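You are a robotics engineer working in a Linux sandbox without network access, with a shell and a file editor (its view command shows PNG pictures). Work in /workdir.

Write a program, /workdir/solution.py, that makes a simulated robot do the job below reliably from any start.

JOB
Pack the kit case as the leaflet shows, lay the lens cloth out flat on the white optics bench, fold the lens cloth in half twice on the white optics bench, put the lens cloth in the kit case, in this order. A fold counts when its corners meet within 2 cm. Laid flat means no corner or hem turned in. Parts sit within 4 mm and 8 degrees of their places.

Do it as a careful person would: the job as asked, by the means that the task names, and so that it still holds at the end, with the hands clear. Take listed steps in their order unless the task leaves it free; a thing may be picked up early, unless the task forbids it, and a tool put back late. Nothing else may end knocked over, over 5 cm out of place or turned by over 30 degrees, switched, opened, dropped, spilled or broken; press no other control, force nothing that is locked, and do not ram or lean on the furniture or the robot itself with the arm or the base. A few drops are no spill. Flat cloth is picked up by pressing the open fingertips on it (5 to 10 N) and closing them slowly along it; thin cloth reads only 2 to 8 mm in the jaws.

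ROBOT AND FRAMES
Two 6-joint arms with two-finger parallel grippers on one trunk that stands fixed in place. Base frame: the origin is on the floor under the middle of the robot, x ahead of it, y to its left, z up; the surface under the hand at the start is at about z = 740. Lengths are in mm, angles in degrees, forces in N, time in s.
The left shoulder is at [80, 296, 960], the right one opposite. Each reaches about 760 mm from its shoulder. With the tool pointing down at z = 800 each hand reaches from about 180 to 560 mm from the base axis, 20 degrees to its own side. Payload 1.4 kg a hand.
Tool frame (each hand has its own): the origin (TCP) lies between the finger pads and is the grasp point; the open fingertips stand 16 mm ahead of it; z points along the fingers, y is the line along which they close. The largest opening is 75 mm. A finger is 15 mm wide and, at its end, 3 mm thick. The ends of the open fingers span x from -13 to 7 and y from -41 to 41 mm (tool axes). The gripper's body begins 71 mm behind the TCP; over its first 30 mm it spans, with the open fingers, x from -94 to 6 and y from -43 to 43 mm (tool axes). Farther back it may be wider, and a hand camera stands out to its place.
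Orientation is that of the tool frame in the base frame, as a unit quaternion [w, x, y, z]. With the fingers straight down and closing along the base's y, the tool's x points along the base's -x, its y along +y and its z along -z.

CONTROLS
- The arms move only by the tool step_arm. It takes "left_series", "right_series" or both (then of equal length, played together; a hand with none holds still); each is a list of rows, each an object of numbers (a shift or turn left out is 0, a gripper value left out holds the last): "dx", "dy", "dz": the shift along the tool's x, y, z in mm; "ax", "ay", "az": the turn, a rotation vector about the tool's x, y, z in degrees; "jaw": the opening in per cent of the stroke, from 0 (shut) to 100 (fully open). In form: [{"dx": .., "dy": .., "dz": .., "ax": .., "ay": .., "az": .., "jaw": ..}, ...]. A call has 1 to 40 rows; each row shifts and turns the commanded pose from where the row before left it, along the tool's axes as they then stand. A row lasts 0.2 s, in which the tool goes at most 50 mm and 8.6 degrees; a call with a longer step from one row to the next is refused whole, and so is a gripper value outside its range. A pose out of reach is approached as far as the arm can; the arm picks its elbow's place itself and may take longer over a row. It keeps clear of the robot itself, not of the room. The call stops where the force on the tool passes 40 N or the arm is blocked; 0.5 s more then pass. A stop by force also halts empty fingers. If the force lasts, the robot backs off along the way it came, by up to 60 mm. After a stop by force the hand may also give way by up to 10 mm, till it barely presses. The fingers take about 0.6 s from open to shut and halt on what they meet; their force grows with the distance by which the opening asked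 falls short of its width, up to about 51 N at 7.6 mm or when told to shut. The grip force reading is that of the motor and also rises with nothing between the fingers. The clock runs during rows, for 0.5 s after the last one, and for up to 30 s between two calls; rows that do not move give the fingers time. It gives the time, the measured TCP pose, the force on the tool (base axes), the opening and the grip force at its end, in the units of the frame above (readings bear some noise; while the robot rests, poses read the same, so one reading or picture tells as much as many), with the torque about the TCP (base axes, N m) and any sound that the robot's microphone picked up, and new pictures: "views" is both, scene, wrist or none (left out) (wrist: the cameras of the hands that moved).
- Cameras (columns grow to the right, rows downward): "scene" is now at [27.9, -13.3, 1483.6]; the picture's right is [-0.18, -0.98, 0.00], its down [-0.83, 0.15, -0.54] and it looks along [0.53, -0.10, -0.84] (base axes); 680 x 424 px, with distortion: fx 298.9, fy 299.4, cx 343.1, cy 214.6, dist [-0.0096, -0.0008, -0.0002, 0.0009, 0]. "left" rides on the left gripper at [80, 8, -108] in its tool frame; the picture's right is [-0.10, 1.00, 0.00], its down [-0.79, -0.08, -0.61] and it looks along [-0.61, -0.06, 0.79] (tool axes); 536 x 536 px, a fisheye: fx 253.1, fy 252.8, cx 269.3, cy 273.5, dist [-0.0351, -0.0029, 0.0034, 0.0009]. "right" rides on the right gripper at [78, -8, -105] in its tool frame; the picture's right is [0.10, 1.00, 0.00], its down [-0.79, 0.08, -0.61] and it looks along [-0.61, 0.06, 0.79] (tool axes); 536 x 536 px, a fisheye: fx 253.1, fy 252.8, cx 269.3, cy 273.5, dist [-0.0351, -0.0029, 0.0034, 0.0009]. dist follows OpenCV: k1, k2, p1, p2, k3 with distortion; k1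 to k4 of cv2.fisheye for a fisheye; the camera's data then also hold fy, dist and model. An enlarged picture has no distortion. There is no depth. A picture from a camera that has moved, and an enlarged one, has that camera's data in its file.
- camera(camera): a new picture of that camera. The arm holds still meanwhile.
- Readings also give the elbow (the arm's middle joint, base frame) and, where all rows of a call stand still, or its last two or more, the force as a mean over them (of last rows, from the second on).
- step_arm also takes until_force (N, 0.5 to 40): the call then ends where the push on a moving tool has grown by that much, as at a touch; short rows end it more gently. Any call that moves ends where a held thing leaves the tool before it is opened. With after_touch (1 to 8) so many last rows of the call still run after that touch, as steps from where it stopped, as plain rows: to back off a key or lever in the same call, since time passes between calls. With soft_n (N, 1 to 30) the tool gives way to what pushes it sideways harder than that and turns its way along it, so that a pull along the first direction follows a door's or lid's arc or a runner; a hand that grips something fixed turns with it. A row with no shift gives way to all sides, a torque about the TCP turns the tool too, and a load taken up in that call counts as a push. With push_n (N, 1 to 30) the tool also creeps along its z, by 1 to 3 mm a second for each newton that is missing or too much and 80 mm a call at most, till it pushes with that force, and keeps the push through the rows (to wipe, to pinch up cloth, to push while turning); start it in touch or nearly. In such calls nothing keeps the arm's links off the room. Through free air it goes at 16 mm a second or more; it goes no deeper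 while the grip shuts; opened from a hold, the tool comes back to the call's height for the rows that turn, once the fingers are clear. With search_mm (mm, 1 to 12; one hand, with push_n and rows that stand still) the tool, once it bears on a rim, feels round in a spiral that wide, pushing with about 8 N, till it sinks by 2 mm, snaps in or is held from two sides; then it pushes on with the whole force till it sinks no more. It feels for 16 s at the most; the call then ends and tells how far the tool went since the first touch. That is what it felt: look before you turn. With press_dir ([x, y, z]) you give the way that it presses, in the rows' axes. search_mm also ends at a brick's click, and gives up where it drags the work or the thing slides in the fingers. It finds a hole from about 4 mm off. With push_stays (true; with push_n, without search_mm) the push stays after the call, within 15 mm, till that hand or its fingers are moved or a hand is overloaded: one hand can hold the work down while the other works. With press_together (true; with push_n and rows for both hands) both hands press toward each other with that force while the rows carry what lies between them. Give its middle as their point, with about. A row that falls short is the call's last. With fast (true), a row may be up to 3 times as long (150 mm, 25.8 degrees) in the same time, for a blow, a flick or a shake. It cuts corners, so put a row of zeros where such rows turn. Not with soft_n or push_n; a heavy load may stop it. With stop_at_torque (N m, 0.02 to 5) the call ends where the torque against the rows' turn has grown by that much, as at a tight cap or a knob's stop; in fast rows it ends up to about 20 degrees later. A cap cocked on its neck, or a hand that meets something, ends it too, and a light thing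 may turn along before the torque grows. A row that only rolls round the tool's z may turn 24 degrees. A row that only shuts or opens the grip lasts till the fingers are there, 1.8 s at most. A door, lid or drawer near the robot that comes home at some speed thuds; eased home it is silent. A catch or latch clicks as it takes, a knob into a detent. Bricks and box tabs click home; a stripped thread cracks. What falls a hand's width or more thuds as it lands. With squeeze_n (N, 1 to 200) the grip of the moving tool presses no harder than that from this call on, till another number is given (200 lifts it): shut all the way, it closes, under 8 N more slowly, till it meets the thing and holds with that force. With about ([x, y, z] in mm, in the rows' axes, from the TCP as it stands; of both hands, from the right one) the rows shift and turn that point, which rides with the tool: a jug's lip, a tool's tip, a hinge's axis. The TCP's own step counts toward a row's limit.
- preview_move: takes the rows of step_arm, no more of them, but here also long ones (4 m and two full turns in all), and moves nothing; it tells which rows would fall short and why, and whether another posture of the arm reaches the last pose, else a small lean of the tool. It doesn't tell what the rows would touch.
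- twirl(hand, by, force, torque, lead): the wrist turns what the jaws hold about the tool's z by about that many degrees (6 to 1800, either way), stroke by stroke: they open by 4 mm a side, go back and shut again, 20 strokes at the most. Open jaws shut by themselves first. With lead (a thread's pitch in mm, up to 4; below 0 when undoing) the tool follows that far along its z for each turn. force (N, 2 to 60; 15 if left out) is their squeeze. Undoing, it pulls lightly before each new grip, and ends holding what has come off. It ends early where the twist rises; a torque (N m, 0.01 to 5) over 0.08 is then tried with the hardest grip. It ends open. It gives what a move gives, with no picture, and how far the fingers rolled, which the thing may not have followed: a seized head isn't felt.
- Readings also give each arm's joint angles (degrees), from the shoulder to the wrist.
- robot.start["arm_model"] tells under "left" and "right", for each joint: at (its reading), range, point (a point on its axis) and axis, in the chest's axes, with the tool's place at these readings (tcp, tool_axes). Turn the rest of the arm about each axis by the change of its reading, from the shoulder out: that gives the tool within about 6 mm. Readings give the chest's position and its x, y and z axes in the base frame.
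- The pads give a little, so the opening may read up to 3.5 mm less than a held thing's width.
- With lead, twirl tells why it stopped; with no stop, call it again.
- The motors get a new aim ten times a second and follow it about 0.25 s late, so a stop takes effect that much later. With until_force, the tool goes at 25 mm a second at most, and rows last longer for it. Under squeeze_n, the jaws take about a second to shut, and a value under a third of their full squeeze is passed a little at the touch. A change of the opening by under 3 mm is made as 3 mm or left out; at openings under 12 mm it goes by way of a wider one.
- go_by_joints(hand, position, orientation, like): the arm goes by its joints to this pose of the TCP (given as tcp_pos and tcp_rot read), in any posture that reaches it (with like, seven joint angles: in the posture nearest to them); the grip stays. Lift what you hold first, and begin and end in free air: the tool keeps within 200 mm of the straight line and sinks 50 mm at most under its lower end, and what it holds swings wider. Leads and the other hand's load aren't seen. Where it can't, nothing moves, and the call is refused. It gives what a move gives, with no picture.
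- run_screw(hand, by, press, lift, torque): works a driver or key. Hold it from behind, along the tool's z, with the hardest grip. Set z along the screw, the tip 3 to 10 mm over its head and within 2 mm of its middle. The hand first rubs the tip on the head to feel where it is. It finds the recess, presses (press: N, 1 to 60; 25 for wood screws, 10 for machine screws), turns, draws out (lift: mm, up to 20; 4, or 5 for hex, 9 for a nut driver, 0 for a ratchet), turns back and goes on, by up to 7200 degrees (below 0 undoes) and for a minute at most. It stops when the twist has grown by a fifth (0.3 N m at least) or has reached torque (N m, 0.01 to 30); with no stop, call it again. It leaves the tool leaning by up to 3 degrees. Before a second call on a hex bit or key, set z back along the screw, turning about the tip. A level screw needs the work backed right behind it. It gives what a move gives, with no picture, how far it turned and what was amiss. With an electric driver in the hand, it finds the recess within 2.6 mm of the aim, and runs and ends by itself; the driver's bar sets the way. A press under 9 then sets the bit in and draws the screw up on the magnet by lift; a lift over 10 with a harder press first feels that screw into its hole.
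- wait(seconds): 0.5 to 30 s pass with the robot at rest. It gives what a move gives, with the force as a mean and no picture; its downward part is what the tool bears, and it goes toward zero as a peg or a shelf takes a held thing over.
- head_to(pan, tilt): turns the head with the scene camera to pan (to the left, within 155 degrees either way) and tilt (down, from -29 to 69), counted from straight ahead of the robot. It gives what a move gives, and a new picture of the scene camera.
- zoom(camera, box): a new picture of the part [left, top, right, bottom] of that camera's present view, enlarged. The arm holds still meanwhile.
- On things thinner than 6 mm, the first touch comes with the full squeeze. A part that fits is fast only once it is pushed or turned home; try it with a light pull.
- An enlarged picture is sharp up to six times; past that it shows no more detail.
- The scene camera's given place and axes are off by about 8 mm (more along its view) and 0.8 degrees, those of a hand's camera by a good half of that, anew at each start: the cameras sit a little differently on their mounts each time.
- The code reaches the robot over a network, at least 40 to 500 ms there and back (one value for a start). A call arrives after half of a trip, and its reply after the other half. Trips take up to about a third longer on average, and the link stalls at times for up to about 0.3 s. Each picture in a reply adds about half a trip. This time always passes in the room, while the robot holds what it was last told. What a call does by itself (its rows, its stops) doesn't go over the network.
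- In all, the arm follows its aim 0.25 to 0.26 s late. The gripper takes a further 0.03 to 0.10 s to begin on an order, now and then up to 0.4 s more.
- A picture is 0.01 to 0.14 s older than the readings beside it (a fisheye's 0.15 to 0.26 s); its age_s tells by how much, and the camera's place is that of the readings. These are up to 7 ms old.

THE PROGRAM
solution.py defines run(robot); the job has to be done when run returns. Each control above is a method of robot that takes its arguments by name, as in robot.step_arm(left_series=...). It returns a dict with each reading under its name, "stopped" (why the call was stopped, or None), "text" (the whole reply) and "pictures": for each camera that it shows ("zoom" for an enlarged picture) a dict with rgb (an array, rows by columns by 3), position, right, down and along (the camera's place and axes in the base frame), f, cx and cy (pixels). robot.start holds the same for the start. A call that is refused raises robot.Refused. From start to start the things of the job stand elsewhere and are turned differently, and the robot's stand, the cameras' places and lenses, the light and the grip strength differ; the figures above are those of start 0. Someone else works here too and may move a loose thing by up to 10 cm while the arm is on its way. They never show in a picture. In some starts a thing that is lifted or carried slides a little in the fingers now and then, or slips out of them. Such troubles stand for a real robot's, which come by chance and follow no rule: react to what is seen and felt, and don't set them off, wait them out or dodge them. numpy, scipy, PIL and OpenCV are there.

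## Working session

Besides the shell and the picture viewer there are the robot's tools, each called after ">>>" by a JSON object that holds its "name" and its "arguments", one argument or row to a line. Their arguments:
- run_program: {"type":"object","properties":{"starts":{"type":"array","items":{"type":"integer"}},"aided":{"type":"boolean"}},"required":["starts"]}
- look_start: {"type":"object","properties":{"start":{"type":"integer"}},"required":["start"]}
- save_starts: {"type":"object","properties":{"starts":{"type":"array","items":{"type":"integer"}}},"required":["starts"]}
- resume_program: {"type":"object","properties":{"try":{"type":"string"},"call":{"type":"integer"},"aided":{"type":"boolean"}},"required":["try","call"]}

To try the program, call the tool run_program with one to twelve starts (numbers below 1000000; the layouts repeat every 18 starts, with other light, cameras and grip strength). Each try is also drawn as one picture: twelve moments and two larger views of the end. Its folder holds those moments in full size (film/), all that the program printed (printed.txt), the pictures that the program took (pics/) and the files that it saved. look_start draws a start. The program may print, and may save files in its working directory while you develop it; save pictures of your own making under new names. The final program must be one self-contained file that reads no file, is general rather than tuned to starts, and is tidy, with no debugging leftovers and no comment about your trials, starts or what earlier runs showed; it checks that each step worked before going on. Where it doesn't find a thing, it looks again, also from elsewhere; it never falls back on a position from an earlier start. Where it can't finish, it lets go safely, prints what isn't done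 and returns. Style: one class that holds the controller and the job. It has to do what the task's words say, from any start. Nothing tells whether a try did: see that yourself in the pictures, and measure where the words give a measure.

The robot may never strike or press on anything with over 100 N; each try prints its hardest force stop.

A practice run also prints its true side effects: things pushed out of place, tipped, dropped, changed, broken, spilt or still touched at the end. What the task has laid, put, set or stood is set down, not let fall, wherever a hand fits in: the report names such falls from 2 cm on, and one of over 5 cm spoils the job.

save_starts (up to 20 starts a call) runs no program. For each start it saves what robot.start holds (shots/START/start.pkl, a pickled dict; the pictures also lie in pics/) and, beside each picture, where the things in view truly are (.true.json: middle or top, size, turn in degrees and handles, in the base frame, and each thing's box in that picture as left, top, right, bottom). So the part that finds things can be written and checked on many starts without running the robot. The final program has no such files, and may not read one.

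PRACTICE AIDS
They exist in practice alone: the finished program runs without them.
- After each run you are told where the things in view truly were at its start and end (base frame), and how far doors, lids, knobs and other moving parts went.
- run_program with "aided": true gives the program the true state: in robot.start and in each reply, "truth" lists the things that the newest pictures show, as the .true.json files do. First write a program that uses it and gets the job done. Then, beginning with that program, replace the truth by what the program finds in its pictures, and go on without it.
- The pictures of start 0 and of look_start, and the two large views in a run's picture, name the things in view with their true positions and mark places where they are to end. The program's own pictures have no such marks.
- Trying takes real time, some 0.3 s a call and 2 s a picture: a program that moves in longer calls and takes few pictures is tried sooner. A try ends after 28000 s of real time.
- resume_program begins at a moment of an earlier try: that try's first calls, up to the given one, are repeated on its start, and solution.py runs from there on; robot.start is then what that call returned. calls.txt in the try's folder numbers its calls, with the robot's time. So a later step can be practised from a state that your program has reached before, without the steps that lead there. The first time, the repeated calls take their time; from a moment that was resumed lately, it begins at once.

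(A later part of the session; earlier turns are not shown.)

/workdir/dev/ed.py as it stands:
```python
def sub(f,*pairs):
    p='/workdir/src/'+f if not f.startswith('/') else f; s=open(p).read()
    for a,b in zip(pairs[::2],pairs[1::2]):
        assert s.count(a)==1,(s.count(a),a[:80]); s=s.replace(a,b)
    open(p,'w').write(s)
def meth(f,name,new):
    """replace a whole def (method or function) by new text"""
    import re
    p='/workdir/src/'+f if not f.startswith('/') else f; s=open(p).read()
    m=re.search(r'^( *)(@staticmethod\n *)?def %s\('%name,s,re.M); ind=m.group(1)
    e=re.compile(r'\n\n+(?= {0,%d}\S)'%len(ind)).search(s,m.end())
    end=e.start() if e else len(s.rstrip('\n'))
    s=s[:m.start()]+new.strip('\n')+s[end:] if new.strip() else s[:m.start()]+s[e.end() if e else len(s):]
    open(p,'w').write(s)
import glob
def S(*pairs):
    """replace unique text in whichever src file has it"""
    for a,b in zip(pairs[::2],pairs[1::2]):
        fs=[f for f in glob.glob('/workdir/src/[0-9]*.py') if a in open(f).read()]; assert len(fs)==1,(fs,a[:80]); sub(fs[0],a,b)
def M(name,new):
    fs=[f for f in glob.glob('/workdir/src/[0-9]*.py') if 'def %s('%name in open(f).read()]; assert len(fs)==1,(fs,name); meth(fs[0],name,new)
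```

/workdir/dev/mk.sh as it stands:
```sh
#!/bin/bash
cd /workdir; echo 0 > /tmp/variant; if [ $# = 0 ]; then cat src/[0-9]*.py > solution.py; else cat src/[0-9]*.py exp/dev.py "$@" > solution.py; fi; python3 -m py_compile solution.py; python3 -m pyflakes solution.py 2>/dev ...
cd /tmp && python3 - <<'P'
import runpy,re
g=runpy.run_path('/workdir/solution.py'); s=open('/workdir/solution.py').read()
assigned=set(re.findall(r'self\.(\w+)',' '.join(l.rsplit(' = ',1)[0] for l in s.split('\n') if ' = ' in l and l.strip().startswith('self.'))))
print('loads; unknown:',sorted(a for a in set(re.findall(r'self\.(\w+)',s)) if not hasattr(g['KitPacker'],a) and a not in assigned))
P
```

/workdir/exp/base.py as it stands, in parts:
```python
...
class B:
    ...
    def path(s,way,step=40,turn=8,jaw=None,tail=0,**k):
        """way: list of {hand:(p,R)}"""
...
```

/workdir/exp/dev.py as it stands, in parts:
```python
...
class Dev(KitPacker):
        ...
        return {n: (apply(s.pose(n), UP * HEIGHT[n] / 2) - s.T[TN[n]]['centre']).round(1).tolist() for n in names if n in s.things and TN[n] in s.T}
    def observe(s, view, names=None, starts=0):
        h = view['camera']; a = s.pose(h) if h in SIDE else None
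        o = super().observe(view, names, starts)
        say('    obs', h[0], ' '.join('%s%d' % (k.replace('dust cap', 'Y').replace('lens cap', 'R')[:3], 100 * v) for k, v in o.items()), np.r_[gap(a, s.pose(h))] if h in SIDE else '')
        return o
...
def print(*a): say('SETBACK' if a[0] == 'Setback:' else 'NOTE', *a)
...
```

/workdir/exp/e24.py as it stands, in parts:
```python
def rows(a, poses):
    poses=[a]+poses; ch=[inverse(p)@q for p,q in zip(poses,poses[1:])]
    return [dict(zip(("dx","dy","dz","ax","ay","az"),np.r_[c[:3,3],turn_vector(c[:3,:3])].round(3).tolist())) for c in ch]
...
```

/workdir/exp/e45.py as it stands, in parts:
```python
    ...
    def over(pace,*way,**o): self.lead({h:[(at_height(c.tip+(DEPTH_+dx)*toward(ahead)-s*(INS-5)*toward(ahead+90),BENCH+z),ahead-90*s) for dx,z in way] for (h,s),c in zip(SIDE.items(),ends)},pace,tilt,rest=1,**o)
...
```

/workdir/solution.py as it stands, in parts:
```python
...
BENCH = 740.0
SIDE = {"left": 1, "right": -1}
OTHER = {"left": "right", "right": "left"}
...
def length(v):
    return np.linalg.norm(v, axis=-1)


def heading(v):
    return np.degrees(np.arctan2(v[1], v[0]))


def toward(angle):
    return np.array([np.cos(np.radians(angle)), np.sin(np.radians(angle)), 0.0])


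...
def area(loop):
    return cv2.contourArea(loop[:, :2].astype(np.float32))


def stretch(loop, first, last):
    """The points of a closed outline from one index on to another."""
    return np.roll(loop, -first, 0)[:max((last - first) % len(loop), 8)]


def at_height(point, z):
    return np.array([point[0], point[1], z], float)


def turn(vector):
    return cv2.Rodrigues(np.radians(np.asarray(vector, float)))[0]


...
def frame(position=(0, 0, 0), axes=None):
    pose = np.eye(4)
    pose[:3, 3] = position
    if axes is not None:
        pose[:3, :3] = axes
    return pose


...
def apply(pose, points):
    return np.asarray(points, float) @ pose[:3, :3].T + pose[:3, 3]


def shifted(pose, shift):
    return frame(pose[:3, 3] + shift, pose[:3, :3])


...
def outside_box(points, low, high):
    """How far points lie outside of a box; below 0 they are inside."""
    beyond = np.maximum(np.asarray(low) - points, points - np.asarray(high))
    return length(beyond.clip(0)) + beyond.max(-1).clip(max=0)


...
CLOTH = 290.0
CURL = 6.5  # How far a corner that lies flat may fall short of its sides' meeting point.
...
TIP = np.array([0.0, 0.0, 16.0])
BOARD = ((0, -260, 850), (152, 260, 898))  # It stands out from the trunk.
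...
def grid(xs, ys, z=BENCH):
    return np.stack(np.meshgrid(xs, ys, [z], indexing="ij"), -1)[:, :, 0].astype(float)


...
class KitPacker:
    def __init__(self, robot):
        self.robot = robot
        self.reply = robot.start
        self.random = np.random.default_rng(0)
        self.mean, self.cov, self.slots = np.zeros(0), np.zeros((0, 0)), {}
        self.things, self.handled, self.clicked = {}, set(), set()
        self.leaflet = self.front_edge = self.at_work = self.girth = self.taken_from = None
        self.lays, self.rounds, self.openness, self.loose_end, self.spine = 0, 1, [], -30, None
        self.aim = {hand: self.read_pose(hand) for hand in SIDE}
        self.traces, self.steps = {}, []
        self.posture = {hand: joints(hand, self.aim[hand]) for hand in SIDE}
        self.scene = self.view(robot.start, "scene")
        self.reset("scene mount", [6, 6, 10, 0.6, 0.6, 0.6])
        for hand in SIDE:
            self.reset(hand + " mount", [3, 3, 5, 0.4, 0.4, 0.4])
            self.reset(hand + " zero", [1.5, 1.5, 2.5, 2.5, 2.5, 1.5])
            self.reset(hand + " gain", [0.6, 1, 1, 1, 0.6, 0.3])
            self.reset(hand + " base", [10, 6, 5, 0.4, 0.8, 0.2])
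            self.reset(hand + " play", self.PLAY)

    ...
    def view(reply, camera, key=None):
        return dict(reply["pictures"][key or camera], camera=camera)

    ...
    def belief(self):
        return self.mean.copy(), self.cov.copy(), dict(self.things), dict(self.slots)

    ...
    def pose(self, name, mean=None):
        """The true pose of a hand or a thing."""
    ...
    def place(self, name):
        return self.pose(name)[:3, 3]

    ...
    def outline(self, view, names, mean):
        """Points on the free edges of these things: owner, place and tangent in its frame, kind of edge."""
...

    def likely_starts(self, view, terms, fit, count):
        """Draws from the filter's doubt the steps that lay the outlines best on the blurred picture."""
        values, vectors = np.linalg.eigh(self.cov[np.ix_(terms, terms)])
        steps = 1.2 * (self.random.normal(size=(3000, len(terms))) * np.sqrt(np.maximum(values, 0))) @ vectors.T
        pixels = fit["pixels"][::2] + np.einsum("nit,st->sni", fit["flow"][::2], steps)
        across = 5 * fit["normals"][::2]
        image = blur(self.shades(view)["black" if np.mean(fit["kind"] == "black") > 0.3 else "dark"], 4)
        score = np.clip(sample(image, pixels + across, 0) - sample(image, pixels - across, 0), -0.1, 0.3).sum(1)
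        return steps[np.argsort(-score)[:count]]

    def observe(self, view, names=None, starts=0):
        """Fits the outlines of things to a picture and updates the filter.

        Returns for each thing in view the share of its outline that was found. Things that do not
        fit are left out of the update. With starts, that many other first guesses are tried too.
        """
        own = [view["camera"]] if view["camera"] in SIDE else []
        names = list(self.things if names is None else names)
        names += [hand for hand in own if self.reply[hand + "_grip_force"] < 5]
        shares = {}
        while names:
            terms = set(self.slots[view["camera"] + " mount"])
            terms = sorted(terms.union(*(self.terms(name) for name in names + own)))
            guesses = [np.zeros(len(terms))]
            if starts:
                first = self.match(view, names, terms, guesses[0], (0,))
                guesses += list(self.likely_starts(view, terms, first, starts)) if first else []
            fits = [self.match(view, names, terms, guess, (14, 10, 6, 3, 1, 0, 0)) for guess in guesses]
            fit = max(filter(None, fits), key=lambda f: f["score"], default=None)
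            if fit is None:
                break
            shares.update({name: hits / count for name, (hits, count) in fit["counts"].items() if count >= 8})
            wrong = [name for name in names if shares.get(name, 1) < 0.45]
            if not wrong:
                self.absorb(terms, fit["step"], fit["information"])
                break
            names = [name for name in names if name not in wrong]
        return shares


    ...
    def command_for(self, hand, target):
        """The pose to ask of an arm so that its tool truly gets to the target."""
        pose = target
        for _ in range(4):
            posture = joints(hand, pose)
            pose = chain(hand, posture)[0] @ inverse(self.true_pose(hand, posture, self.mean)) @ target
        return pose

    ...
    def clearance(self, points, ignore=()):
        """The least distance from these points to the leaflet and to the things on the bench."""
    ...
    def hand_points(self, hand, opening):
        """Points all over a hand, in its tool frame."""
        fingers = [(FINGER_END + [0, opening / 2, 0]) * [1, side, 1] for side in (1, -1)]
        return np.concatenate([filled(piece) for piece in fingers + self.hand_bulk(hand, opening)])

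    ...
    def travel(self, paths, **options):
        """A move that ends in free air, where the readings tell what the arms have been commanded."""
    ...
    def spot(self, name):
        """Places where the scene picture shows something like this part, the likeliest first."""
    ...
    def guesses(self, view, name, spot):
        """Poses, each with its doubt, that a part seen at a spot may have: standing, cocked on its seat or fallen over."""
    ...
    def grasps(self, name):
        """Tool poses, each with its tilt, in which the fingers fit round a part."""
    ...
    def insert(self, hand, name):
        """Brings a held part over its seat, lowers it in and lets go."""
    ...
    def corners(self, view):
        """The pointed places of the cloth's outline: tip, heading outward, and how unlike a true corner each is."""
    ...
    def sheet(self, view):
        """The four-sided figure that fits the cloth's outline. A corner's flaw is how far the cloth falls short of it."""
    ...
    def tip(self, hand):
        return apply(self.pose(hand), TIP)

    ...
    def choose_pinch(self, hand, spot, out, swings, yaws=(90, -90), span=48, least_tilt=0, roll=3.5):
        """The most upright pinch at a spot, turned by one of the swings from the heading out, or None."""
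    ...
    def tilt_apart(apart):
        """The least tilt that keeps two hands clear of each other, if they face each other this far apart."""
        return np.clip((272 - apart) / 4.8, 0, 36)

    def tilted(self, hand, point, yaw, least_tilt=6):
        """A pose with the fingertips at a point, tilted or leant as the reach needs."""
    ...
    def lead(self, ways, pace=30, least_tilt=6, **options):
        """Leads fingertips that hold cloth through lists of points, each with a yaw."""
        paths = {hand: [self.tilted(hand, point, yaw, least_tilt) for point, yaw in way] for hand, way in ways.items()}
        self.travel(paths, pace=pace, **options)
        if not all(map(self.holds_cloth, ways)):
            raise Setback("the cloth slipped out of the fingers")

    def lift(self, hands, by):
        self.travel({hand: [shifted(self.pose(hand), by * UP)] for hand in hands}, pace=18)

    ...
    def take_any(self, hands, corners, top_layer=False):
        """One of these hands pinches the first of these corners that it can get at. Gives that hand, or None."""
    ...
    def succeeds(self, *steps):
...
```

```bash
cd /workdir && sed -i 's/likely_starts/likely_steps/g; s/starts=/draws=/g; s/if starts:/if draws:/; s/first, starts))/first, draws))/; s/With starts, that many other first guesses are tried too\./With draws, that many other first guesses are tried too./' src/*.py && sed -i 's/def observe(s, view, names=None, starts=0)/def observe(s, view, names=None, draws=0)/; s/super().observe(view, names, starts)/super().observe(view, names, draws)/' exp/dev.py && cat > /tmp/e.py <<'EOF'
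import sys; sys.path.insert(0,'/workdir/dev')
from ed import *
S('''        leant = (frame(tip, turn(lean * hinge) @ pose[:3, :3]) @ frame(-TIP) for lean in range(0, 91, 3) for hinge in hinges)
''','''        leant = (frame(tip, turn(lean * hinge) @ pose[:3, :3]) @ frame(-TIP)
                 for lean in range(0, 91, 3) for hinge in hinges)
''',
'''        free = np.all([length((points - self.place(other))[..., :2]) > 28 * (other != name) for other in self.things], 0)
''','''        others = [self.place(other) for other in self.things if other != name]
        free = np.all([length((points - other)[..., :2]) > 28 for other in others], 0)
''',
'"""Fits a part to a picture from several guesses. Gives the best share of its outline, and the belief with it."""',
'"""Fits a part to a picture from several guesses. Gives the best share of its outline, with its belief."""',
'"""Poses, each with its doubt, that a part seen at a spot may have: standing, cocked on its seat or fallen over."""',
'"""Poses, with their doubt, that a part seen at a spot may have: standing, cocked on its seat or fallen."""',
'''            yaws, tilts = heading(part[:3, 0]) + np.arange(0, 360, 90 if name == "camera" else 15), (-8, 2, 12, 22, 32, 42)
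''','''            yaws = heading(part[:3, 0]) + np.arange(0, 360, 90 if name == "camera" else 15)
            tilts = (-8, 2, 12, 22, 32, 42)
''',
'''            return min(self.clearance(spot[None], (name,)), length(cloth - spot).min(initial=70), spot[0] - self.front_edge)
''','''            from_cloth = length(cloth - spot).min(initial=70)
            return min(self.clearance(spot[None], (name,)), from_cloth, spot[0] - self.front_edge)
''',
'"""Stands a part where the right hand gets at it well. If it lies and cannot be stood up at once, it is laid there."""',
'"""Stands a part where the right hand gets at it well, or lays it there if it cannot be stood up at once."""',
'''"""The four-sided figure that fits the cloth's outline. A corner's flaw is how far the cloth falls short of it."""''',
'''"""The four-sided figure that fits the outline. A corner's flaw is how far the cloth falls short of it."""''',
'''        far_hem = stretch(points, *(np.argmax(points @ toward(corner.out)) for corner in (sheet.far_right, sheet.far_left)))
''','''        first, last = (np.argmax(points @ toward(corner.out)) for corner in (sheet.far_right, sheet.far_left))
        far_hem = stretch(points, first, last)
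''',
'''        low_view = self.view(self.travel({"left": [self.tilted("left", post, ahead, 30)]}, jaw=0, views="wrist"), "left")
        levels = np.arange(-25, 40, 0.5)
''','''        reply = self.travel({"left": [self.tilted("left", post, ahead, 30)]}, jaw=0, views="wrist")
        low_view, levels = self.view(reply, "left"), np.arange(-25, 40, 0.5)
''',
'''        size = np.sqrt(area(points))
        return max(length(first - last) - 18, 2 * abs(size - 149) - 10, np.abs(sides - 152).max() - 14, stray - 10) < allowance
''','''        faults = (length(first - last) - 18, 2 * abs(np.sqrt(area(points)) - 149) - 10,
                  np.abs(sides - 152).max() - 14, stray - 10)
        return max(faults) < allowance
''',
'''                options.append((left.flaw + right.flaw + abs(length(edge) - CLOTH) / 8 + bent / 4 + skew / 15, left, right))
''','''                flaw = left.flaw + right.flaw + abs(length(edge) - CLOTH) / 8 + bent / 4 + skew / 15
                options.append((flaw, left, right))
''',
'''        body, other = np.r_[self.hand_points(hand, span), TIP + grid([0], np.linspace(-span, span, 9) / 2, 0)[0]], OTHER[hand]
''','''        closing_line = TIP + grid([0], np.linspace(-span, span, 9) / 2, 0)[0]
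        body, other = np.r_[self.hand_points(hand, span), closing_line], OTHER[hand]
''',
'''                points = apply(pose, body)
                room = min(self.clearance(points), outside_box(apply(self.command_for(hand, pose), body), *BOARD).min() - 10)
''','''                points, commanded = apply(pose, body), apply(self.command_for(hand, pose), body)
                room = min(self.clearance(points), outside_box(commanded, *BOARD).min() - 10)
''',
'''            ways = {hand: [shifted(poses[hand], -0.4 * (grasp.roll > 0) * (span - opening) * toward(grasp.out)) for opening in openings]
                    for hand, grasp in grasps.items()}
''','''            drifts = {hand: -0.4 * (grasp.roll > 0) * toward(grasp.out) for hand, grasp in grasps.items()}
            ways = {hand: [shifted(poses[hand], (span - opening) * drift) for opening in openings]
                    for hand, drift in drifts.items()}
''',
'''        poses = {hand: self.tilted(hand, np.array([440, self.tip(hand)[1] + 30 * SIDE[hand], BENCH + 180]), 40 * SIDE[hand])
                 for hand in hands}
''','''        spots = {hand: np.array([440, self.tip(hand)[1] + 30 * SIDE[hand], BENCH + 180]) for hand in hands}
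        poses = {hand: self.tilted(hand, spot, 40 * SIDE[hand]) for hand, spot in spots.items()}
''',
'''            if top_layer:
                grasp = self.choose_pinch(hand, corner.tip - 80 * toward(corner.out), corner.out, (45, -45), span=40, roll=0)
            else:
                grasp = self.choose_pinch(hand, corner.tip - 30 * toward(corner.out), corner.out, (0, 25, -25, 50, -50, 80, -80))
''','''            tip, out, _ = corner
            if top_layer:
                grasp = self.choose_pinch(hand, tip - 80 * toward(out), out, (45, -45), span=40, roll=0)
            else:
                grasp = self.choose_pinch(hand, tip - 30 * toward(out), out, (0, 25, -25, 50, -50, 80, -80))
''',
'''        way = [np.array([x, start + side * run, BENCH + z]) for run, z in ((70, 425), (0, 415), (120, 295), (290, 125), (420, 60))]
        self.lift([hand], 50)
        self.lead({hand: [(point, yaw) for point in [at_height((tip + way[0]) / 2, BENCH + 300)] + way[:2]]}, pace=36, rest=2)
''','''        way = [np.array([x, start + side * run, BENCH + z])
               for run, z in ((70, 425), (0, 415), (120, 295), (290, 125), (420, 60))]
        halfway_up = at_height((tip + way[0]) / 2, BENCH + 300)
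        self.lift([hand], 50)
        self.lead({hand: [(point, yaw) for point in [halfway_up] + way[:2]]}, pace=36, rest=2)
''',
'''            return 0.6 * length(jut) + 0.8 * jut @ toward(self.loose_end) - 5 * corner.flaw + self.random.normal(0, doubt)
''','''            return self.random.normal(0.6 * length(jut) + 0.8 * jut @ toward(self.loose_end) - 5 * corner.flaw, doubt)
''',
'''        holder = self.take_any(SIDE, sorted(self.corners(view), key=promise)[::-1] + sorted(blunt, key=promise)[::-1], top_layer)
''','''        tips = sorted(blunt, key=promise) + sorted(self.corners(view), key=promise)
        holder = self.take_any(SIDE, tips[::-1], top_layer)
''',
'''            tips = [corner for corner in self.corners(view) if 150 + 10 * corner.flaw < length(corner.tip - held) < farthest]
''','''            tips = [corner for corner in self.corners(view)
                    if 150 + 10 * corner.flaw < length(corner.tip - held) < farthest]
''',
'''            self.lead({hand: [(np.array([x, y + side * width / 2, BENCH + z]), -side * yaw * inward[hand]) for x, z, yaw in way]
                       for hand, side in SIDE.items()}, pace, max(self.tilt_apart(width), 6), rest=rest)
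''','''            ways = {hand: [(np.array([x, y + side * width / 2, BENCH + z]), -side * yaw * inward[hand])
                           for x, z, yaw in way] for hand, side in SIDE.items()}
            self.lead(ways, pace, max(self.tilt_apart(width), 6), rest=rest)
''',
'"""Shut fingertips press just inside of a curled corner; the inner one stays while the outer one strokes it flat."""',
'"""Shut fingertips press inside of a curled corner; the inner one stays while the outer strokes it flat."""',
'''            grasp = corner.flaw > CURL and self.choose_pinch(hand, spot, corner.out, (0, 12, -12, 24, -24), span=span, roll=-2.5)
            if grasp:
''','''            swings = (0, 12, -12, 24, -24)
            grasp = corner.flaw > CURL and self.choose_pinch(hand, spot, corner.out, swings, span=span, roll=-2.5)
            if grasp:
''',
'"""Both hands lift the cloth by its middle line, so that its halves hang side by side, and lay these down as one."""',
'"""Both hands lift the cloth by its middle line, so that its halves hang side by side, and lay these down."""',
'''        self.lift(["right"], 12)
        self.lead({"right": [(apply(tray, point), ahead + yaw) for point, yaw in way if point[1] < max(start[1] - 10, -30)]}, pace=18)
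''','''        way = [(apply(tray, point), ahead + yaw) for point, yaw in way if point[1] < max(start[1] - 10, -30)]
        self.lift(["right"], 12)
        self.lead({"right": way}, pace=18)
''',
'''"""The step that the cloth's state calls for, or None if it lies folded in the tray; and what the step works on."""''',
'''"""The step that the cloth calls for, or None if it lies folded in the tray, and what the step works on."""''',
'''        except (Setback, self.robot.Refused) as setback:''',
'''        except (Setback, self.robot.Refused, LookupError, ValueError, cv2.error) as setback:''',
'''    def succeeds(self, *steps):
''','''    def succeeds(self, *steps):
        """Takes these steps; a picture that cannot be made sense of is a setback like any other."""
''',
'''    PLAY = np.array([1.0, 1.0, 1.0, 0.25, 0.25, 0.25])

''','',
'''MID_POSTURE = np.array([0.0, 0.5, 1.2, 0.9, 0.0, 0.0])
''','''MID_POSTURE = np.array([0.0, 0.5, 1.2, 0.9, 0.0, 0.0])
PLAY = np.array([1.0, 1.0, 1.0, 0.25, 0.25, 0.25])  # What the model of an arm leaves unexplained.
''')
EOF
python3 /tmp/e.py && sed -i 's/self\.PLAY/PLAY/g' src/*.py && awk 'length>120 {print FILENAME": "FNR": "length}' src/*.py; dev/mk.sh; python3 - <<'P'
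import re
s=open('/workdir/solution.py').read()
for n in re.findall(r'def (\w+)',s)+re.findall(r'^([A-Z_]+) =',s,re.M):
    if len(re.findall(r'\b%s\b'%n,s))<2: print('unused',n)
P
```

```text
loads; unknown: []
unused __init__
```

>>> {"name": "run_program", "arguments": {
  "starts": [167,168,169,170,171,172,173,174,175,176,177,178]
}}

```text
start 167: the program ran to its end; ended at 585 s after 256 calls; force stops 0; side effects: lens cloth on the floor; picture: runs/163_start167/film.png
truly, at the start (base frame, mm): vision camera middle [475.0, -211.0, 765.0], turned -106.0 degrees; camera lens middle [523.0, -100.0, 765.0], turned -37.0 degrees; dust cap middle [416.0, -83.0, 748.0], turned -168.0 degrees; lens cap middle [610.0, -145.0, 748.0], turned 8.0 degrees; lens cloth middle [503.0, 167.0, 760.0], its own corners [[509.0, 248.0, 741.0], [516.0, 155.0, 741.0], [483.0, 16.0, 741.0], [534.0, 175.0, 784.0]], 20% lying open; white optics bench top [555.0, -80.0, 740.0], turned -90.0 degrees; kit case top [410.0, -405.0, 744.0], turned -90.0 degrees; kit case middle [448.0, -405.0, 757.0], turned -90.0 degrees; leaflet middle [750.0, -41.0, 873.0], turned -91.0 degrees
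truly, at the end (base frame, mm): vision camera middle [556.0, -353.0, 769.0], turned -90.0 degrees; camera lens middle [557.0, -458.0, 769.0], turned -70.0 degrees; dust cap middle [556.0, -353.0, 798.0], turned 148.0 degrees; lens cap middle [557.0, -458.0, 796.0], turned -25.0 degrees; lens cloth middle [195.0, 530.0, 12.0], its own corners [[213.0, 460.0, 25.0], [46.0, 516.0, 4.0], [182.0, 536.0, 17.0], [235.0, 541.0, 2.0]], 31% lying open; white optics bench top [555.0, -80.0, 740.0], turned -90.0 degrees; kit case top [410.0, -405.0, 744.0], turned -90.0 degrees; kit case middle [448.0, -405.0, 757.0], turned -90.0 degrees
Done: finding the things
Done: packing the camera
Done: packing the lens
Done: packing the dust cap
Done: packing the lens cap
Setback: the cloth slipped out of the fingers
Setback: the cloth slipped out of the fingers
Setback: the fingers did not get hold of the cloth
Setback: the cloth is not in sight
Setback: the cloth is not in sight
Setback: the cloth is not in sight
Setback: the cloth is not in sight
Setback: the cloth is not in sight
Setback: the cloth is not in sight
Setback: the cloth is not in sight
Setback: the cloth is not in sight
Setback: the cloth is not in sight
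Not done: spreading, folding and stowing the cloth

start 168: the program ran to its end; ended at 483 s after 231 calls; force stops 0; side effects: none; picture: runs/163_start168/film.png
truly, at the start (base frame, mm): vision camera middle [491.0, -123.0, 765.0], turned -29.0 degrees; camera lens middle [322.0, -232.0, 765.0], turned 62.0 degrees; dust cap middle [586.0, -213.0, 748.0], turned 26.0 degrees; lens cap middle [570.0, -135.0, 748.0], turned 40.0 degrees; lens cloth middle [485.0, 167.0, 759.0], its own corners [[481.0, 245.0, 741.0], [503.0, 156.0, 741.0], [509.0, 32.0, 751.0], [555.0, 118.0, 743.0]], 21% lying open; white optics bench top [555.0, -130.0, 740.0], turned -90.0 degrees; kit case top [410.0, -455.0, 744.0], turned -90.0 degrees; kit case middle [448.0, -455.0, 757.0], turned -90.0 degrees
truly, at the end (base frame, mm): vision camera middle [556.0, -402.0, 769.0], turned -90.0 degrees; camera lens middle [556.0, -509.0, 769.0], turned 23.0 degrees; dust cap middle [556.0, -402.0, 798.0], turned 0.0 degrees; lens cap middle [556.0, -509.0, 796.0], turned -4.0 degrees; lens cloth middle [429.0, -468.0, 749.0], its own corners [[492.0, -396.0, 745.0], [491.0, -398.0, 747.0], [488.0, -384.0, 747.0], [496.0, -396.0, 750.0]], 26% lying open; white optics bench top [555.0, -130.0, 740.0], turned -90.0 degrees; kit case top [410.0, -455.0, 744.0], turned -90.0 degrees; kit case middle [448.0, -455.0, 757.0], turned -90.0 degrees; small carriage middle [395.0, 810.0, 767.0], turned -98.0 degrees; bearing cap middle [490.0, 775.0, 748.0], turned -98.0 degrees; thumb nut middle [570.0, 715.0, 749.0], turned -90.0 degrees
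Done: finding the things
Done: packing the camera
Done: packing the lens
Done: packing the dust cap
Done: packing the lens cap
Done: spreading, folding and stowing the cloth

start 169: the program ran to its end; ended at 516 s after 239 calls; force stops 0; side effects: none; picture: runs/163_start169/film.png
truly, at the start (base frame, mm): vision camera middle [530.0, -49.0, 765.0], turned -51.0 degrees; camera lens middle [507.0, 56.0, 765.0], turned 70.0 degrees; dust cap middle [471.0, -36.0, 748.0], turned 99.0 degrees; lens cap middle [395.0, -24.0, 748.0], turned -153.0 degrees; lens cloth middle [546.0, 426.0, 757.0], its own corners [[537.0, 491.0, 741.0], [550.0, 400.0, 741.0], [563.0, 292.0, 741.0], [617.0, 371.0, 742.0]], 21% lying open; white optics bench top [605.0, 70.0, 740.0], turned -90.0 degrees; kit case top [460.0, -255.0, 744.0], turned -90.0 degrees; kit case middle [498.0, -255.0, 757.0], turned -90.0 degrees
truly, at the end (base frame, mm): vision camera middle [606.0, -201.0, 769.0], turned -90.0 degrees; camera lens middle [606.0, -309.0, 769.0], turned 26.0 degrees; dust cap middle [606.0, -201.0, 798.0], turned 84.0 degrees; lens cap middle [606.0, -309.0, 796.0], turned 164.0 degrees; lens cloth middle [459.0, -244.0, 748.0], its own corners [[494.0, -154.0, 751.0], [497.0, -150.0, 745.0], [493.0, -155.0, 754.0], [483.0, -154.0, 751.0]], 27% lying open; white optics bench top [605.0, 70.0, 740.0], turned -90.0 degrees; kit case top [460.0, -255.0, 744.0], turned -90.0 degrees
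Done: finding the things
Done: packing the camera
Done: packing the lens
Done: packing the dust cap
Done: packing the lens cap
Done: spreading, folding and stowing the cloth

start 170: the program ran to its end; ended at 448 s after 214 calls; force stops 0; side effects: none; picture: runs/163_start170/film.png
truly, at the start (base frame, mm): vision camera middle [352.0, -217.0, 765.0], turned 73.0 degrees; camera lens middle [446.0, -209.0, 765.0], turned 82.0 degrees; dust cap middle [320.0, -154.0, 748.0], turned -36.0 degrees; lens cap middle [480.0, -141.0, 748.0], turned 65.0 degrees; lens cloth middle [471.0, 145.0, 758.0], its own corners [[442.0, 200.0, 741.0], [489.0, 124.0, 741.0], [557.0, 34.0, 741.0], [424.0, 129.0, 769.0]], 21% lying open; white optics bench top [505.0, -130.0, 740.0], turned -90.0 degrees; kit case top [360.0, -455.0, 744.0], turned -90.0 degrees; kit case middle [398.0, -455.0, 757.0], turned -90.0 degrees; leaflet middle [699.0, -165.0, 873.0], turned -89.0 degrees
truly, at the end (base frame, mm): vision camera middle [506.0, -402.0, 769.0], turned 90.0 degrees; camera lens middle [506.0, -508.0, 769.0], turned 38.0 degrees; dust cap middle [506.0, -402.0, 798.0], turned -80.0 degrees; lens cap middle [506.0, -508.0, 796.0], turned 21.0 degrees; lens cloth middle [352.0, -438.0, 748.0], its own corners [[380.0, -349.0, 767.0], [374.0, -351.0, 760.0], [377.0, -351.0, 765.0], [386.0, -349.0, 760.0]], 27% lying open; white optics bench top [505.0, -130.0, 740.0], turned -90.0 degrees; kit case top [360.0, -455.0, 744.0], turned -90.0 degrees; kit case middle [398.0, -455.0, 757.0], turned -90.0 degrees; small carriage middle [345.0, 810.0, 767.0], turned -98.0 degrees; bearing cap middle [440.0, 775.0, 748.0], turned -98.0 degrees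; thumb nut middle [520.0, 715.0, 749.0], turned -90.0 degrees; thumb nut middle [520.0, 775.0, 749.0], turned -90.0 degrees
Done: finding the things
Done: packing the camera
Done: packing the lens
Done: packing the dust cap
Done: packing the lens cap
Done: spreading, folding and stowing the cloth

start 171: the program ran to its end; ended at 582 s after 245 calls; force stops 0; side effects: none; picture: runs/163_start171/film.png
truly, at the start (base frame, mm): vision camera middle [506.0, -152.0, 765.0], turned -113.0 degrees; camera lens middle [562.0, -63.0, 765.0], turned -42.0 degrees; dust cap middle [381.0, -68.0, 748.0], turned 40.0 degrees; lens cap middle [483.0, 11.0, 748.0], turned 77.0 degrees; lens cloth middle [430.0, 273.0, 758.0], its own corners [[401.0, 336.0, 741.0], [459.0, 271.0, 741.0], [494.0, 141.0, 741.0], [393.0, 274.0, 777.0]], 22% lying open; white optics bench top [555.0, 20.0, 740.0], turned -90.0 degrees; kit case top [410.0, -305.0, 744.0], turned -90.0 degrees; kit case middle [448.0, -305.0, 757.0], turned -90.0 degrees; leaflet middle [725.0, 111.0, 873.0], turned -89.0 degrees
truly, at the end (base frame, mm): vision camera middle [556.0, -252.0, 769.0], turned -90.0 degrees; camera lens middle [555.0, -359.0, 769.0], turned -73.0 degrees; dust cap middle [556.0, -252.0, 798.0], turned 11.0 degrees; lens cap middle [555.0, -359.0, 796.0], turned 46.0 degrees; lens cloth middle [400.0, -290.0, 748.0], its own corners [[432.0, -199.0, 755.0], [434.0, -199.0, 754.0], [430.0, -201.0, 766.0], [422.0, -199.0, 759.0]], 27% lying open; white optics bench top [555.0, 20.0, 740.0], turned -90.0 degrees; kit case top [410.0, -305.0, 744.0], turned -90.0 degrees; kit case middle [448.0, -305.0, 757.0], turned -90.0 degrees
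Done: finding the things
Done: packing the camera
Done: packing the lens
Done: packing the dust cap
Done: packing the lens cap
Done: spreading, folding and stowing the cloth

start 172: the program ran to its end; ended at 921 s after 399 calls; force stops 0; side effects: none; picture: runs/163_start172/film.png
truly, at the start (base frame, mm): vision camera middle [395.0, 115.0, 765.0], turned 153.0 degrees; camera lens middle [563.0, 64.0, 765.0], turned 145.0 degrees; dust cap middle [386.0, -39.0, 748.0], turned 63.0 degrees; lens cap middle [534.0, 147.0, 748.0], turned 178.0 degrees; lens cloth middle [489.0, 441.0, 756.0], its own corners [[441.0, 500.0, 741.0], [511.0, 438.0, 741.0], [606.0, 343.0, 741.0], [467.0, 455.0, 776.0]], 21% lying open; white optics bench top [555.0, 120.0, 740.0], turned -90.0 degrees; kit case top [410.0, -205.0, 744.0], turned -90.0 degrees; kit case middle [448.0, -205.0, 757.0], turned -90.0 degrees; leaflet middle [735.0, 82.0, 873.0], turned -95.0 degrees
truly, at the end (base frame, mm): vision camera middle [556.0, -151.0, 769.0], turned 90.0 degrees; camera lens middle [556.0, -259.0, 769.0], turned 115.0 degrees; dust cap middle [556.0, -151.0, 798.0], turned 32.0 degrees; lens cap middle [556.0, -259.0, 796.0], turned 143.0 degrees; lens cloth middle [415.0, -215.0, 748.0], its own corners [[470.0, -130.0, 753.0], [477.0, -141.0, 757.0], [467.0, -135.0, 749.0], [467.0, -132.0, 751.0]], 26% lying open; white optics bench top [555.0, 120.0, 740.0], turned -90.0 degrees; kit case top [410.0, -205.0, 744.0], turned -90.0 degrees
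Done: finding the things
Done: packing the camera
Done: packing the lens
Done: packing the dust cap
Setback: the lens cap is not where it was
Done: packing the lens cap
Setback: the move was stopped: out of reach
Done: spreading, folding and stowing the cloth

start 173: the program ran to its end; ended at 517 s after 247 calls; force stops 0; side effects: none; picture: runs/163_start173/film.png
truly, at the start (base frame, mm): vision camera middle [513.0, 26.0, 765.0], turned 54.0 degrees; camera lens middle [488.0, -62.0, 765.0], turned -116.0 degrees; dust cap middle [383.0, -39.0, 748.0], turned 89.0 degrees; lens cap middle [325.0, -139.0, 748.0], turned -154.0 degrees; lens cloth middle [499.0, 336.0, 760.0], its own corners [[490.0, 410.0, 741.0], [528.0, 328.0, 747.0], [544.0, 200.0, 741.0], [559.0, 284.0, 754.0]], 22% lying open; white optics bench top [555.0, 20.0, 740.0], turned -90.0 degrees; kit case top [410.0, -305.0, 744.0], turned -90.0 degrees; kit case middle [448.0, -305.0, 757.0], turned -90.0 degrees
truly, at the end (base frame, mm): vision camera middle [556.0, -251.0, 769.0], turned 0.0 degrees; camera lens middle [556.0, -359.0, 769.0], turned -146.0 degrees; dust cap middle [556.0, -251.0, 798.0], turned 44.0 degrees; lens cap middle [556.0, -359.0, 796.0], turned 162.0 degrees; lens cloth middle [421.0, -315.0, 748.0], its own corners [[475.0, -232.0, 745.0], [471.0, -233.0, 754.0], [471.0, -231.0, 757.0], [477.0, -236.0, 757.0]], 26% lying open; white optics bench top [555.0, 20.0, 740.0], turned -90.0 degrees; kit case top [410.0, -305.0, 744.0], turned -90.0 degrees; kit case middle [448.0, -305.0, 757.0], turned -90.0 degrees
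Done: finding the things
Done: packing the camera
Done: packing the lens
Done: packing the dust cap
Done: packing the lens cap
Done: spreading, folding and stowing the cloth

start 174: the program ran to its end; ended at 726 s after 345 calls; force stops 0; side effects: none; picture: runs/163_start174/film.png
truly, at the start (base frame, mm): vision camera middle [489.0, -26.0, 765.0], turned -128.0 degrees; camera lens middle [555.0, -95.0, 765.0], turned 78.0 degrees; dust cap middle [390.0, -163.0, 748.0], turned 20.0 degrees; lens cap middle [545.0, -181.0, 748.0], turned -34.0 degrees; lens cloth middle [534.0, 214.0, 762.0], its own corners [[513.0, 278.0, 741.0], [562.0, 211.0, 741.0], [588.0, 81.0, 741.0], [501.0, 222.0, 774.0]], 21% lying open; white optics bench top [605.0, -30.0, 740.0], turned -90.0 degrees; kit case top [460.0, -355.0, 744.0], turned -90.0 degrees; kit case middle [498.0, -355.0, 757.0], turned -90.0 degrees
truly, at the end (base frame, mm): vision camera middle [607.0, -301.0, 769.0], turned 180.0 degrees; camera lens middle [606.0, -408.0, 769.0], turned 39.0 degrees; dust cap middle [607.0, -301.0, 798.0], turned -10.0 degrees; lens cap middle [606.0, -408.0, 796.0], turned -63.0 degrees; lens cloth middle [477.0, -372.0, 749.0], its own corners [[524.0, -287.0, 745.0], [537.0, -297.0, 755.0], [526.0, -286.0, 752.0], [528.0, -288.0, 745.0]], 26% lying open; white optics bench top [605.0, -30.0, 740.0], turned -90.0 degrees; kit case top [460.0, -355.0, 744.0], turned -90.0 degrees; kit case middle [498.0, -355.0, 757.0], turned -90.0 degrees
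Done: finding the things
Done: packing the camera
Setback: the lens is not where it was
Done: packing the lens
Done: packing the dust cap
Done: packing the lens cap
Setback: the move was stopped: stopped in row 7 (left hand): the held thing left the tool; the commanded pose is now the measured one
Setback: the move was stopped: stopped in row 2 (right hand): the held thing left the tool; the commanded pose is now the measured one
Done: spreading, folding and stowing the cloth

start 175: the program ran to its end; ended at 577 s after 274 calls; force stops 0; side effects: none; picture: runs/163_start175/film.png
truly, at the start (base frame, mm): vision camera middle [451.0, -237.0, 765.0], turned -73.0 degrees; camera lens middle [380.0, -245.0, 765.0], turned -162.0 degrees; dust cap middle [465.0, -158.0, 748.0], turned 168.0 degrees; lens cap middle [382.0, -180.0, 748.0], turned 158.0 degrees; lens cloth middle [371.0, 186.0, 755.0], its own corners [[370.0, 250.0, 741.0], [405.0, 178.0, 741.0], [428.0, 51.0, 741.0], [263.0, 132.0, 741.0]], 29% lying open; white optics bench top [505.0, -80.0, 740.0], turned -90.0 degrees; kit case top [360.0, -405.0, 744.0], turned -90.0 degrees; kit case middle [398.0, -405.0, 757.0], turned -90.0 degrees; leaflet middle [673.0, -49.0, 873.0], turned -85.0 degrees
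truly, at the end (base frame, mm): vision camera middle [506.0, -351.0, 769.0], turned 0.0 degrees; camera lens middle [506.0, -459.0, 769.0], turned 171.0 degrees; dust cap middle [506.0, -351.0, 798.0], turned 154.0 degrees; lens cap middle [506.0, -459.0, 796.0], turned 127.0 degrees; lens cloth middle [366.0, -420.0, 749.0], its own corners [[429.0, -330.0, 754.0], [406.0, -351.0, 759.0], [411.0, -349.0, 763.0], [430.0, -333.0, 745.0]], 28% lying open; white optics bench top [505.0, -80.0, 740.0], turned -90.0 degrees; kit case top [360.0, -405.0, 744.0], turned -90.0 degrees; kit case middle [398.0, -405.0, 757.0], turned -90.0 degrees; small carriage middle [345.0, 860.0, 767.0], turned -98.0 degrees; bearing cap middle [440.0, 825.0, 748.0], turned -98.0 degrees; thumb nut middle [520.0, 765.0, 749.0], turned -90.0 degrees
Done: finding the things
Setback: the move was stopped: stopped in row 7 (right hand): the held thing left the tool; the commanded pose is now the measured one
Done: packing the camera
Done: packing the lens
Done: packing the dust cap
Done: packing the lens cap
Done: spreading, folding and stowing the cloth

start 176: the program ran to its end; ended at 437 s after 212 calls; force stops 0; side effects: none; picture: runs/163_start176/film.png
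truly, at the start (base frame, mm): vision camera middle [523.0, -86.0, 765.0], turned 155.0 degrees; camera lens middle [534.0, -165.0, 765.0], turned -27.0 degrees; dust cap middle [274.0, -60.0, 748.0], turned -130.0 degrees; lens cap middle [441.0, -71.0, 748.0], turned 48.0 degrees; lens cloth middle [413.0, 240.0, 760.0], its own corners [[402.0, 304.0, 741.0], [445.0, 234.0, 741.0], [469.0, 115.0, 741.0], [396.0, 145.0, 755.0]], 21% lying open; white optics bench top [505.0, -30.0, 740.0], turned -90.0 degrees; kit case top [360.0, -355.0, 744.0], turned -90.0 degrees; kit case middle [398.0, -355.0, 757.0], turned -90.0 degrees; leaflet middle [685.0, -63.0, 873.0], turned -90.0 degrees
truly, at the end (base frame, mm): vision camera middle [506.0, -303.0, 769.0], turned 90.0 degrees; camera lens middle [505.0, -409.0, 769.0], turned -57.0 degrees; dust cap middle [506.0, -303.0, 798.0], turned -169.0 degrees; lens cap middle [505.0, -409.0, 796.0], turned 3.0 degrees; lens cloth middle [350.0, -338.0, 749.0], its own corners [[381.0, -249.0, 764.0], [375.0, -249.0, 764.0], [360.0, -249.0, 765.0], [379.0, -249.0, 765.0]], 26% lying open; white optics bench top [505.0, -30.0, 740.0], turned -90.0 degrees; kit case top [360.0, -355.0, 744.0], turned -90.0 degrees; kit case middle [398.0, -355.0, 757.0], turned -90.0 degrees
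Done: finding the things
Done: packing the camera
Done: packing the lens
Done: packing the dust cap
Done: packing the lens cap
Done: spreading, folding and stowing the cloth

start 177: the program ran to its end; ended at 438 s after 214 calls; force stops 0; side effects: none; picture: runs/163_start177/film.png
truly, at the start (base frame, mm): vision camera middle [571.0, -283.0, 765.0], turned 108.0 degrees; camera lens middle [369.0, -237.0, 765.0], turned -18.0 degrees; dust cap middle [468.0, -131.0, 748.0], turned -14.0 degrees; lens cap middle [463.0, -246.0, 748.0], turned 96.0 degrees; lens cloth middle [450.0, 203.0, 761.0], its own corners [[442.0, 260.0, 741.0], [477.0, 194.0, 741.0], [499.0, 76.0, 741.0], [413.0, 171.0, 755.0]], 19% lying open; white optics bench top [505.0, -130.0, 740.0], turned -90.0 degrees; kit case top [360.0, -455.0, 744.0], turned -90.0 degrees; kit case middle [398.0, -455.0, 757.0], turned -90.0 degrees; leaflet middle [707.0, -148.0, 873.0], turned -90.0 degrees
truly, at the end (base frame, mm): vision camera middle [506.0, -402.0, 769.0], turned 90.0 degrees; camera lens middle [506.0, -509.0, 769.0], turned -64.0 degrees; dust cap middle [506.0, -402.0, 798.0], turned -45.0 degrees; lens cap middle [506.0, -509.0, 796.0], turned 67.0 degrees; lens cloth middle [367.0, -459.0, 748.0], its own corners [[421.0, -374.0, 745.0], [423.0, -377.0, 745.0], [425.0, -377.0, 751.0], [412.0, -377.0, 750.0]], 26% lying open; white optics bench top [505.0, -130.0, 740.0], turned -90.0 degrees; kit case top [360.0, -455.0, 744.0], turned -90.0 degrees; kit case middle [398.0, -455.0, 757.0], turned -90.0 degrees; small carriage middle [345.0, 810.0, 767.0], turned -98.0 degrees; bearing cap middle [440.0, 775.0, 748.0], turned -98.0 degrees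; thumb nut middle [520.0, 715.0, 749.0], turned -90.0 degrees; thumb nut middle [520.0, 775.0, 749.0], turned -90.0 degrees
Done: finding the things
Done: packing the camera
Done: packing the lens
Done: packing the dust cap
Done: packing the lens cap
Done: spreading, folding and stowing the cloth

start 178: the program ran to its end; ended at 685 s after 281 calls; force stops 0; side effects: none; picture: runs/163_start178/film.png
truly, at the start (base frame, mm): vision camera middle [501.0, -33.0, 765.0], turned 82.0 degrees; camera lens middle [541.0, 20.0, 765.0], turned -179.0 degrees; dust cap middle [417.0, -28.0, 748.0], turned -109.0 degrees; lens cap middle [355.0, -81.0, 748.0], turned 161.0 degrees; lens cloth middle [556.0, 366.0, 761.0], its own corners [[543.0, 429.0, 741.0], [580.0, 357.0, 741.0], [588.0, 234.0, 741.0], [607.0, 293.0, 762.0]], 20% lying open; white optics bench top [605.0, 70.0, 740.0], turned -90.0 degrees; kit case top [460.0, -255.0, 744.0], turned -90.0 degrees; kit case middle [498.0, -255.0, 757.0], turned -90.0 degrees; leaflet middle [706.0, 94.0, 873.0], turned -87.0 degrees
truly, at the end (base frame, mm): vision camera middle [606.0, -201.0, 769.0], turned 90.0 degrees; camera lens middle [608.0, -308.0, 769.0], turned 152.0 degrees; dust cap middle [606.0, -201.0, 799.0], turned -140.0 degrees; lens cap middle [608.0, -308.0, 796.0], turned 117.0 degrees; lens cloth middle [468.0, -267.0, 749.0], its own corners [[532.0, -187.0, 751.0], [540.0, -210.0, 759.0], [511.0, -183.0, 749.0], [533.0, -194.0, 751.0]], 26% lying open; white optics bench top [605.0, 70.0, 740.0], turned -90.0 degrees; kit case top [460.0, -255.0, 744.0], turned -90.0 degrees
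Done: finding the things
Done: packing the camera
Done: packing the lens
Done: packing the dust cap
Done: packing the lens cap
Done: spreading, folding and stowing the cloth
```

```bash
cd /workdir && cp solution.py dev/solution_163.py && cp -r src dev/src_163; ls runs/163_start175 runs/163_start175/pics | tail -40; tail -62 runs/163_start175/calls.txt | cut -c1-110 | head -5
```

```text
246_zoom.json
246_zoom.png
259_right.json
259_right.png
261_scene.json
261_scene.png
264_zoom.json
264_zoom.png
266_zoom.json
266_zoom.png
268_zoom.json
268_zoom.png
270_zoom.json
270_zoom.png
274_left.json
274_left.png
276_scene.json
276_scene.png
277_zoom.json
277_zoom.png
278_scene.json
278_scene.png
279_zoom.json
279_zoom.png
287_scene.json
287_scene.png
288_zoom.json
288_zoom.png
289_scene.json
289_scene.png
290_zoom.json
290_zoom.png
291_right.json
291_right.png
308_right.json
308_right.png
310_scene.json
310_scene.png
311_zoom.json
311_zoom.png
213 455.1 s step_arm
214 456.3 s step_arm
215 457.5 s step_arm
216 466.8 s step_arm
217 468.2 s step_arm
```

```bash
cd /workdir && cat > dev/zooms.py <<'EOF'
import sys,glob,cv2,numpy as np
n=int(sys.argv[1]); rows=[]
for r in sys.argv[2:]:
    fs=sorted(glob.glob('/workdir/runs/%s/pics/*_zoom.png'%r.replace('_','_start')))
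    ims=[]
    for f in fs[::-1]:
        im=cv2.imread(f); h=cv2.cvtColor(im,cv2.COLOR_BGR2HSV)
        if ((abs(h[...,0].astype(int)-10)<5)&(h[...,1]>110)).mean()<.08: continue
        im=cv2.resize(im,(544,339))[:,70:474].copy(); cv2.putText(im,r+' '+f[-12:-9],(5,18),0,.6,(255,0,0),2); ims.append(im)
        if len(ims)==n: break
    rows.append(np.hstack(ims[::-1]))
cv2.imwrite('/workdir/dev/m.png',np.vstack(rows))
EOF
python3 dev/zooms.py 4 163_175 163_176 163_178
```

```text
(no output)
```

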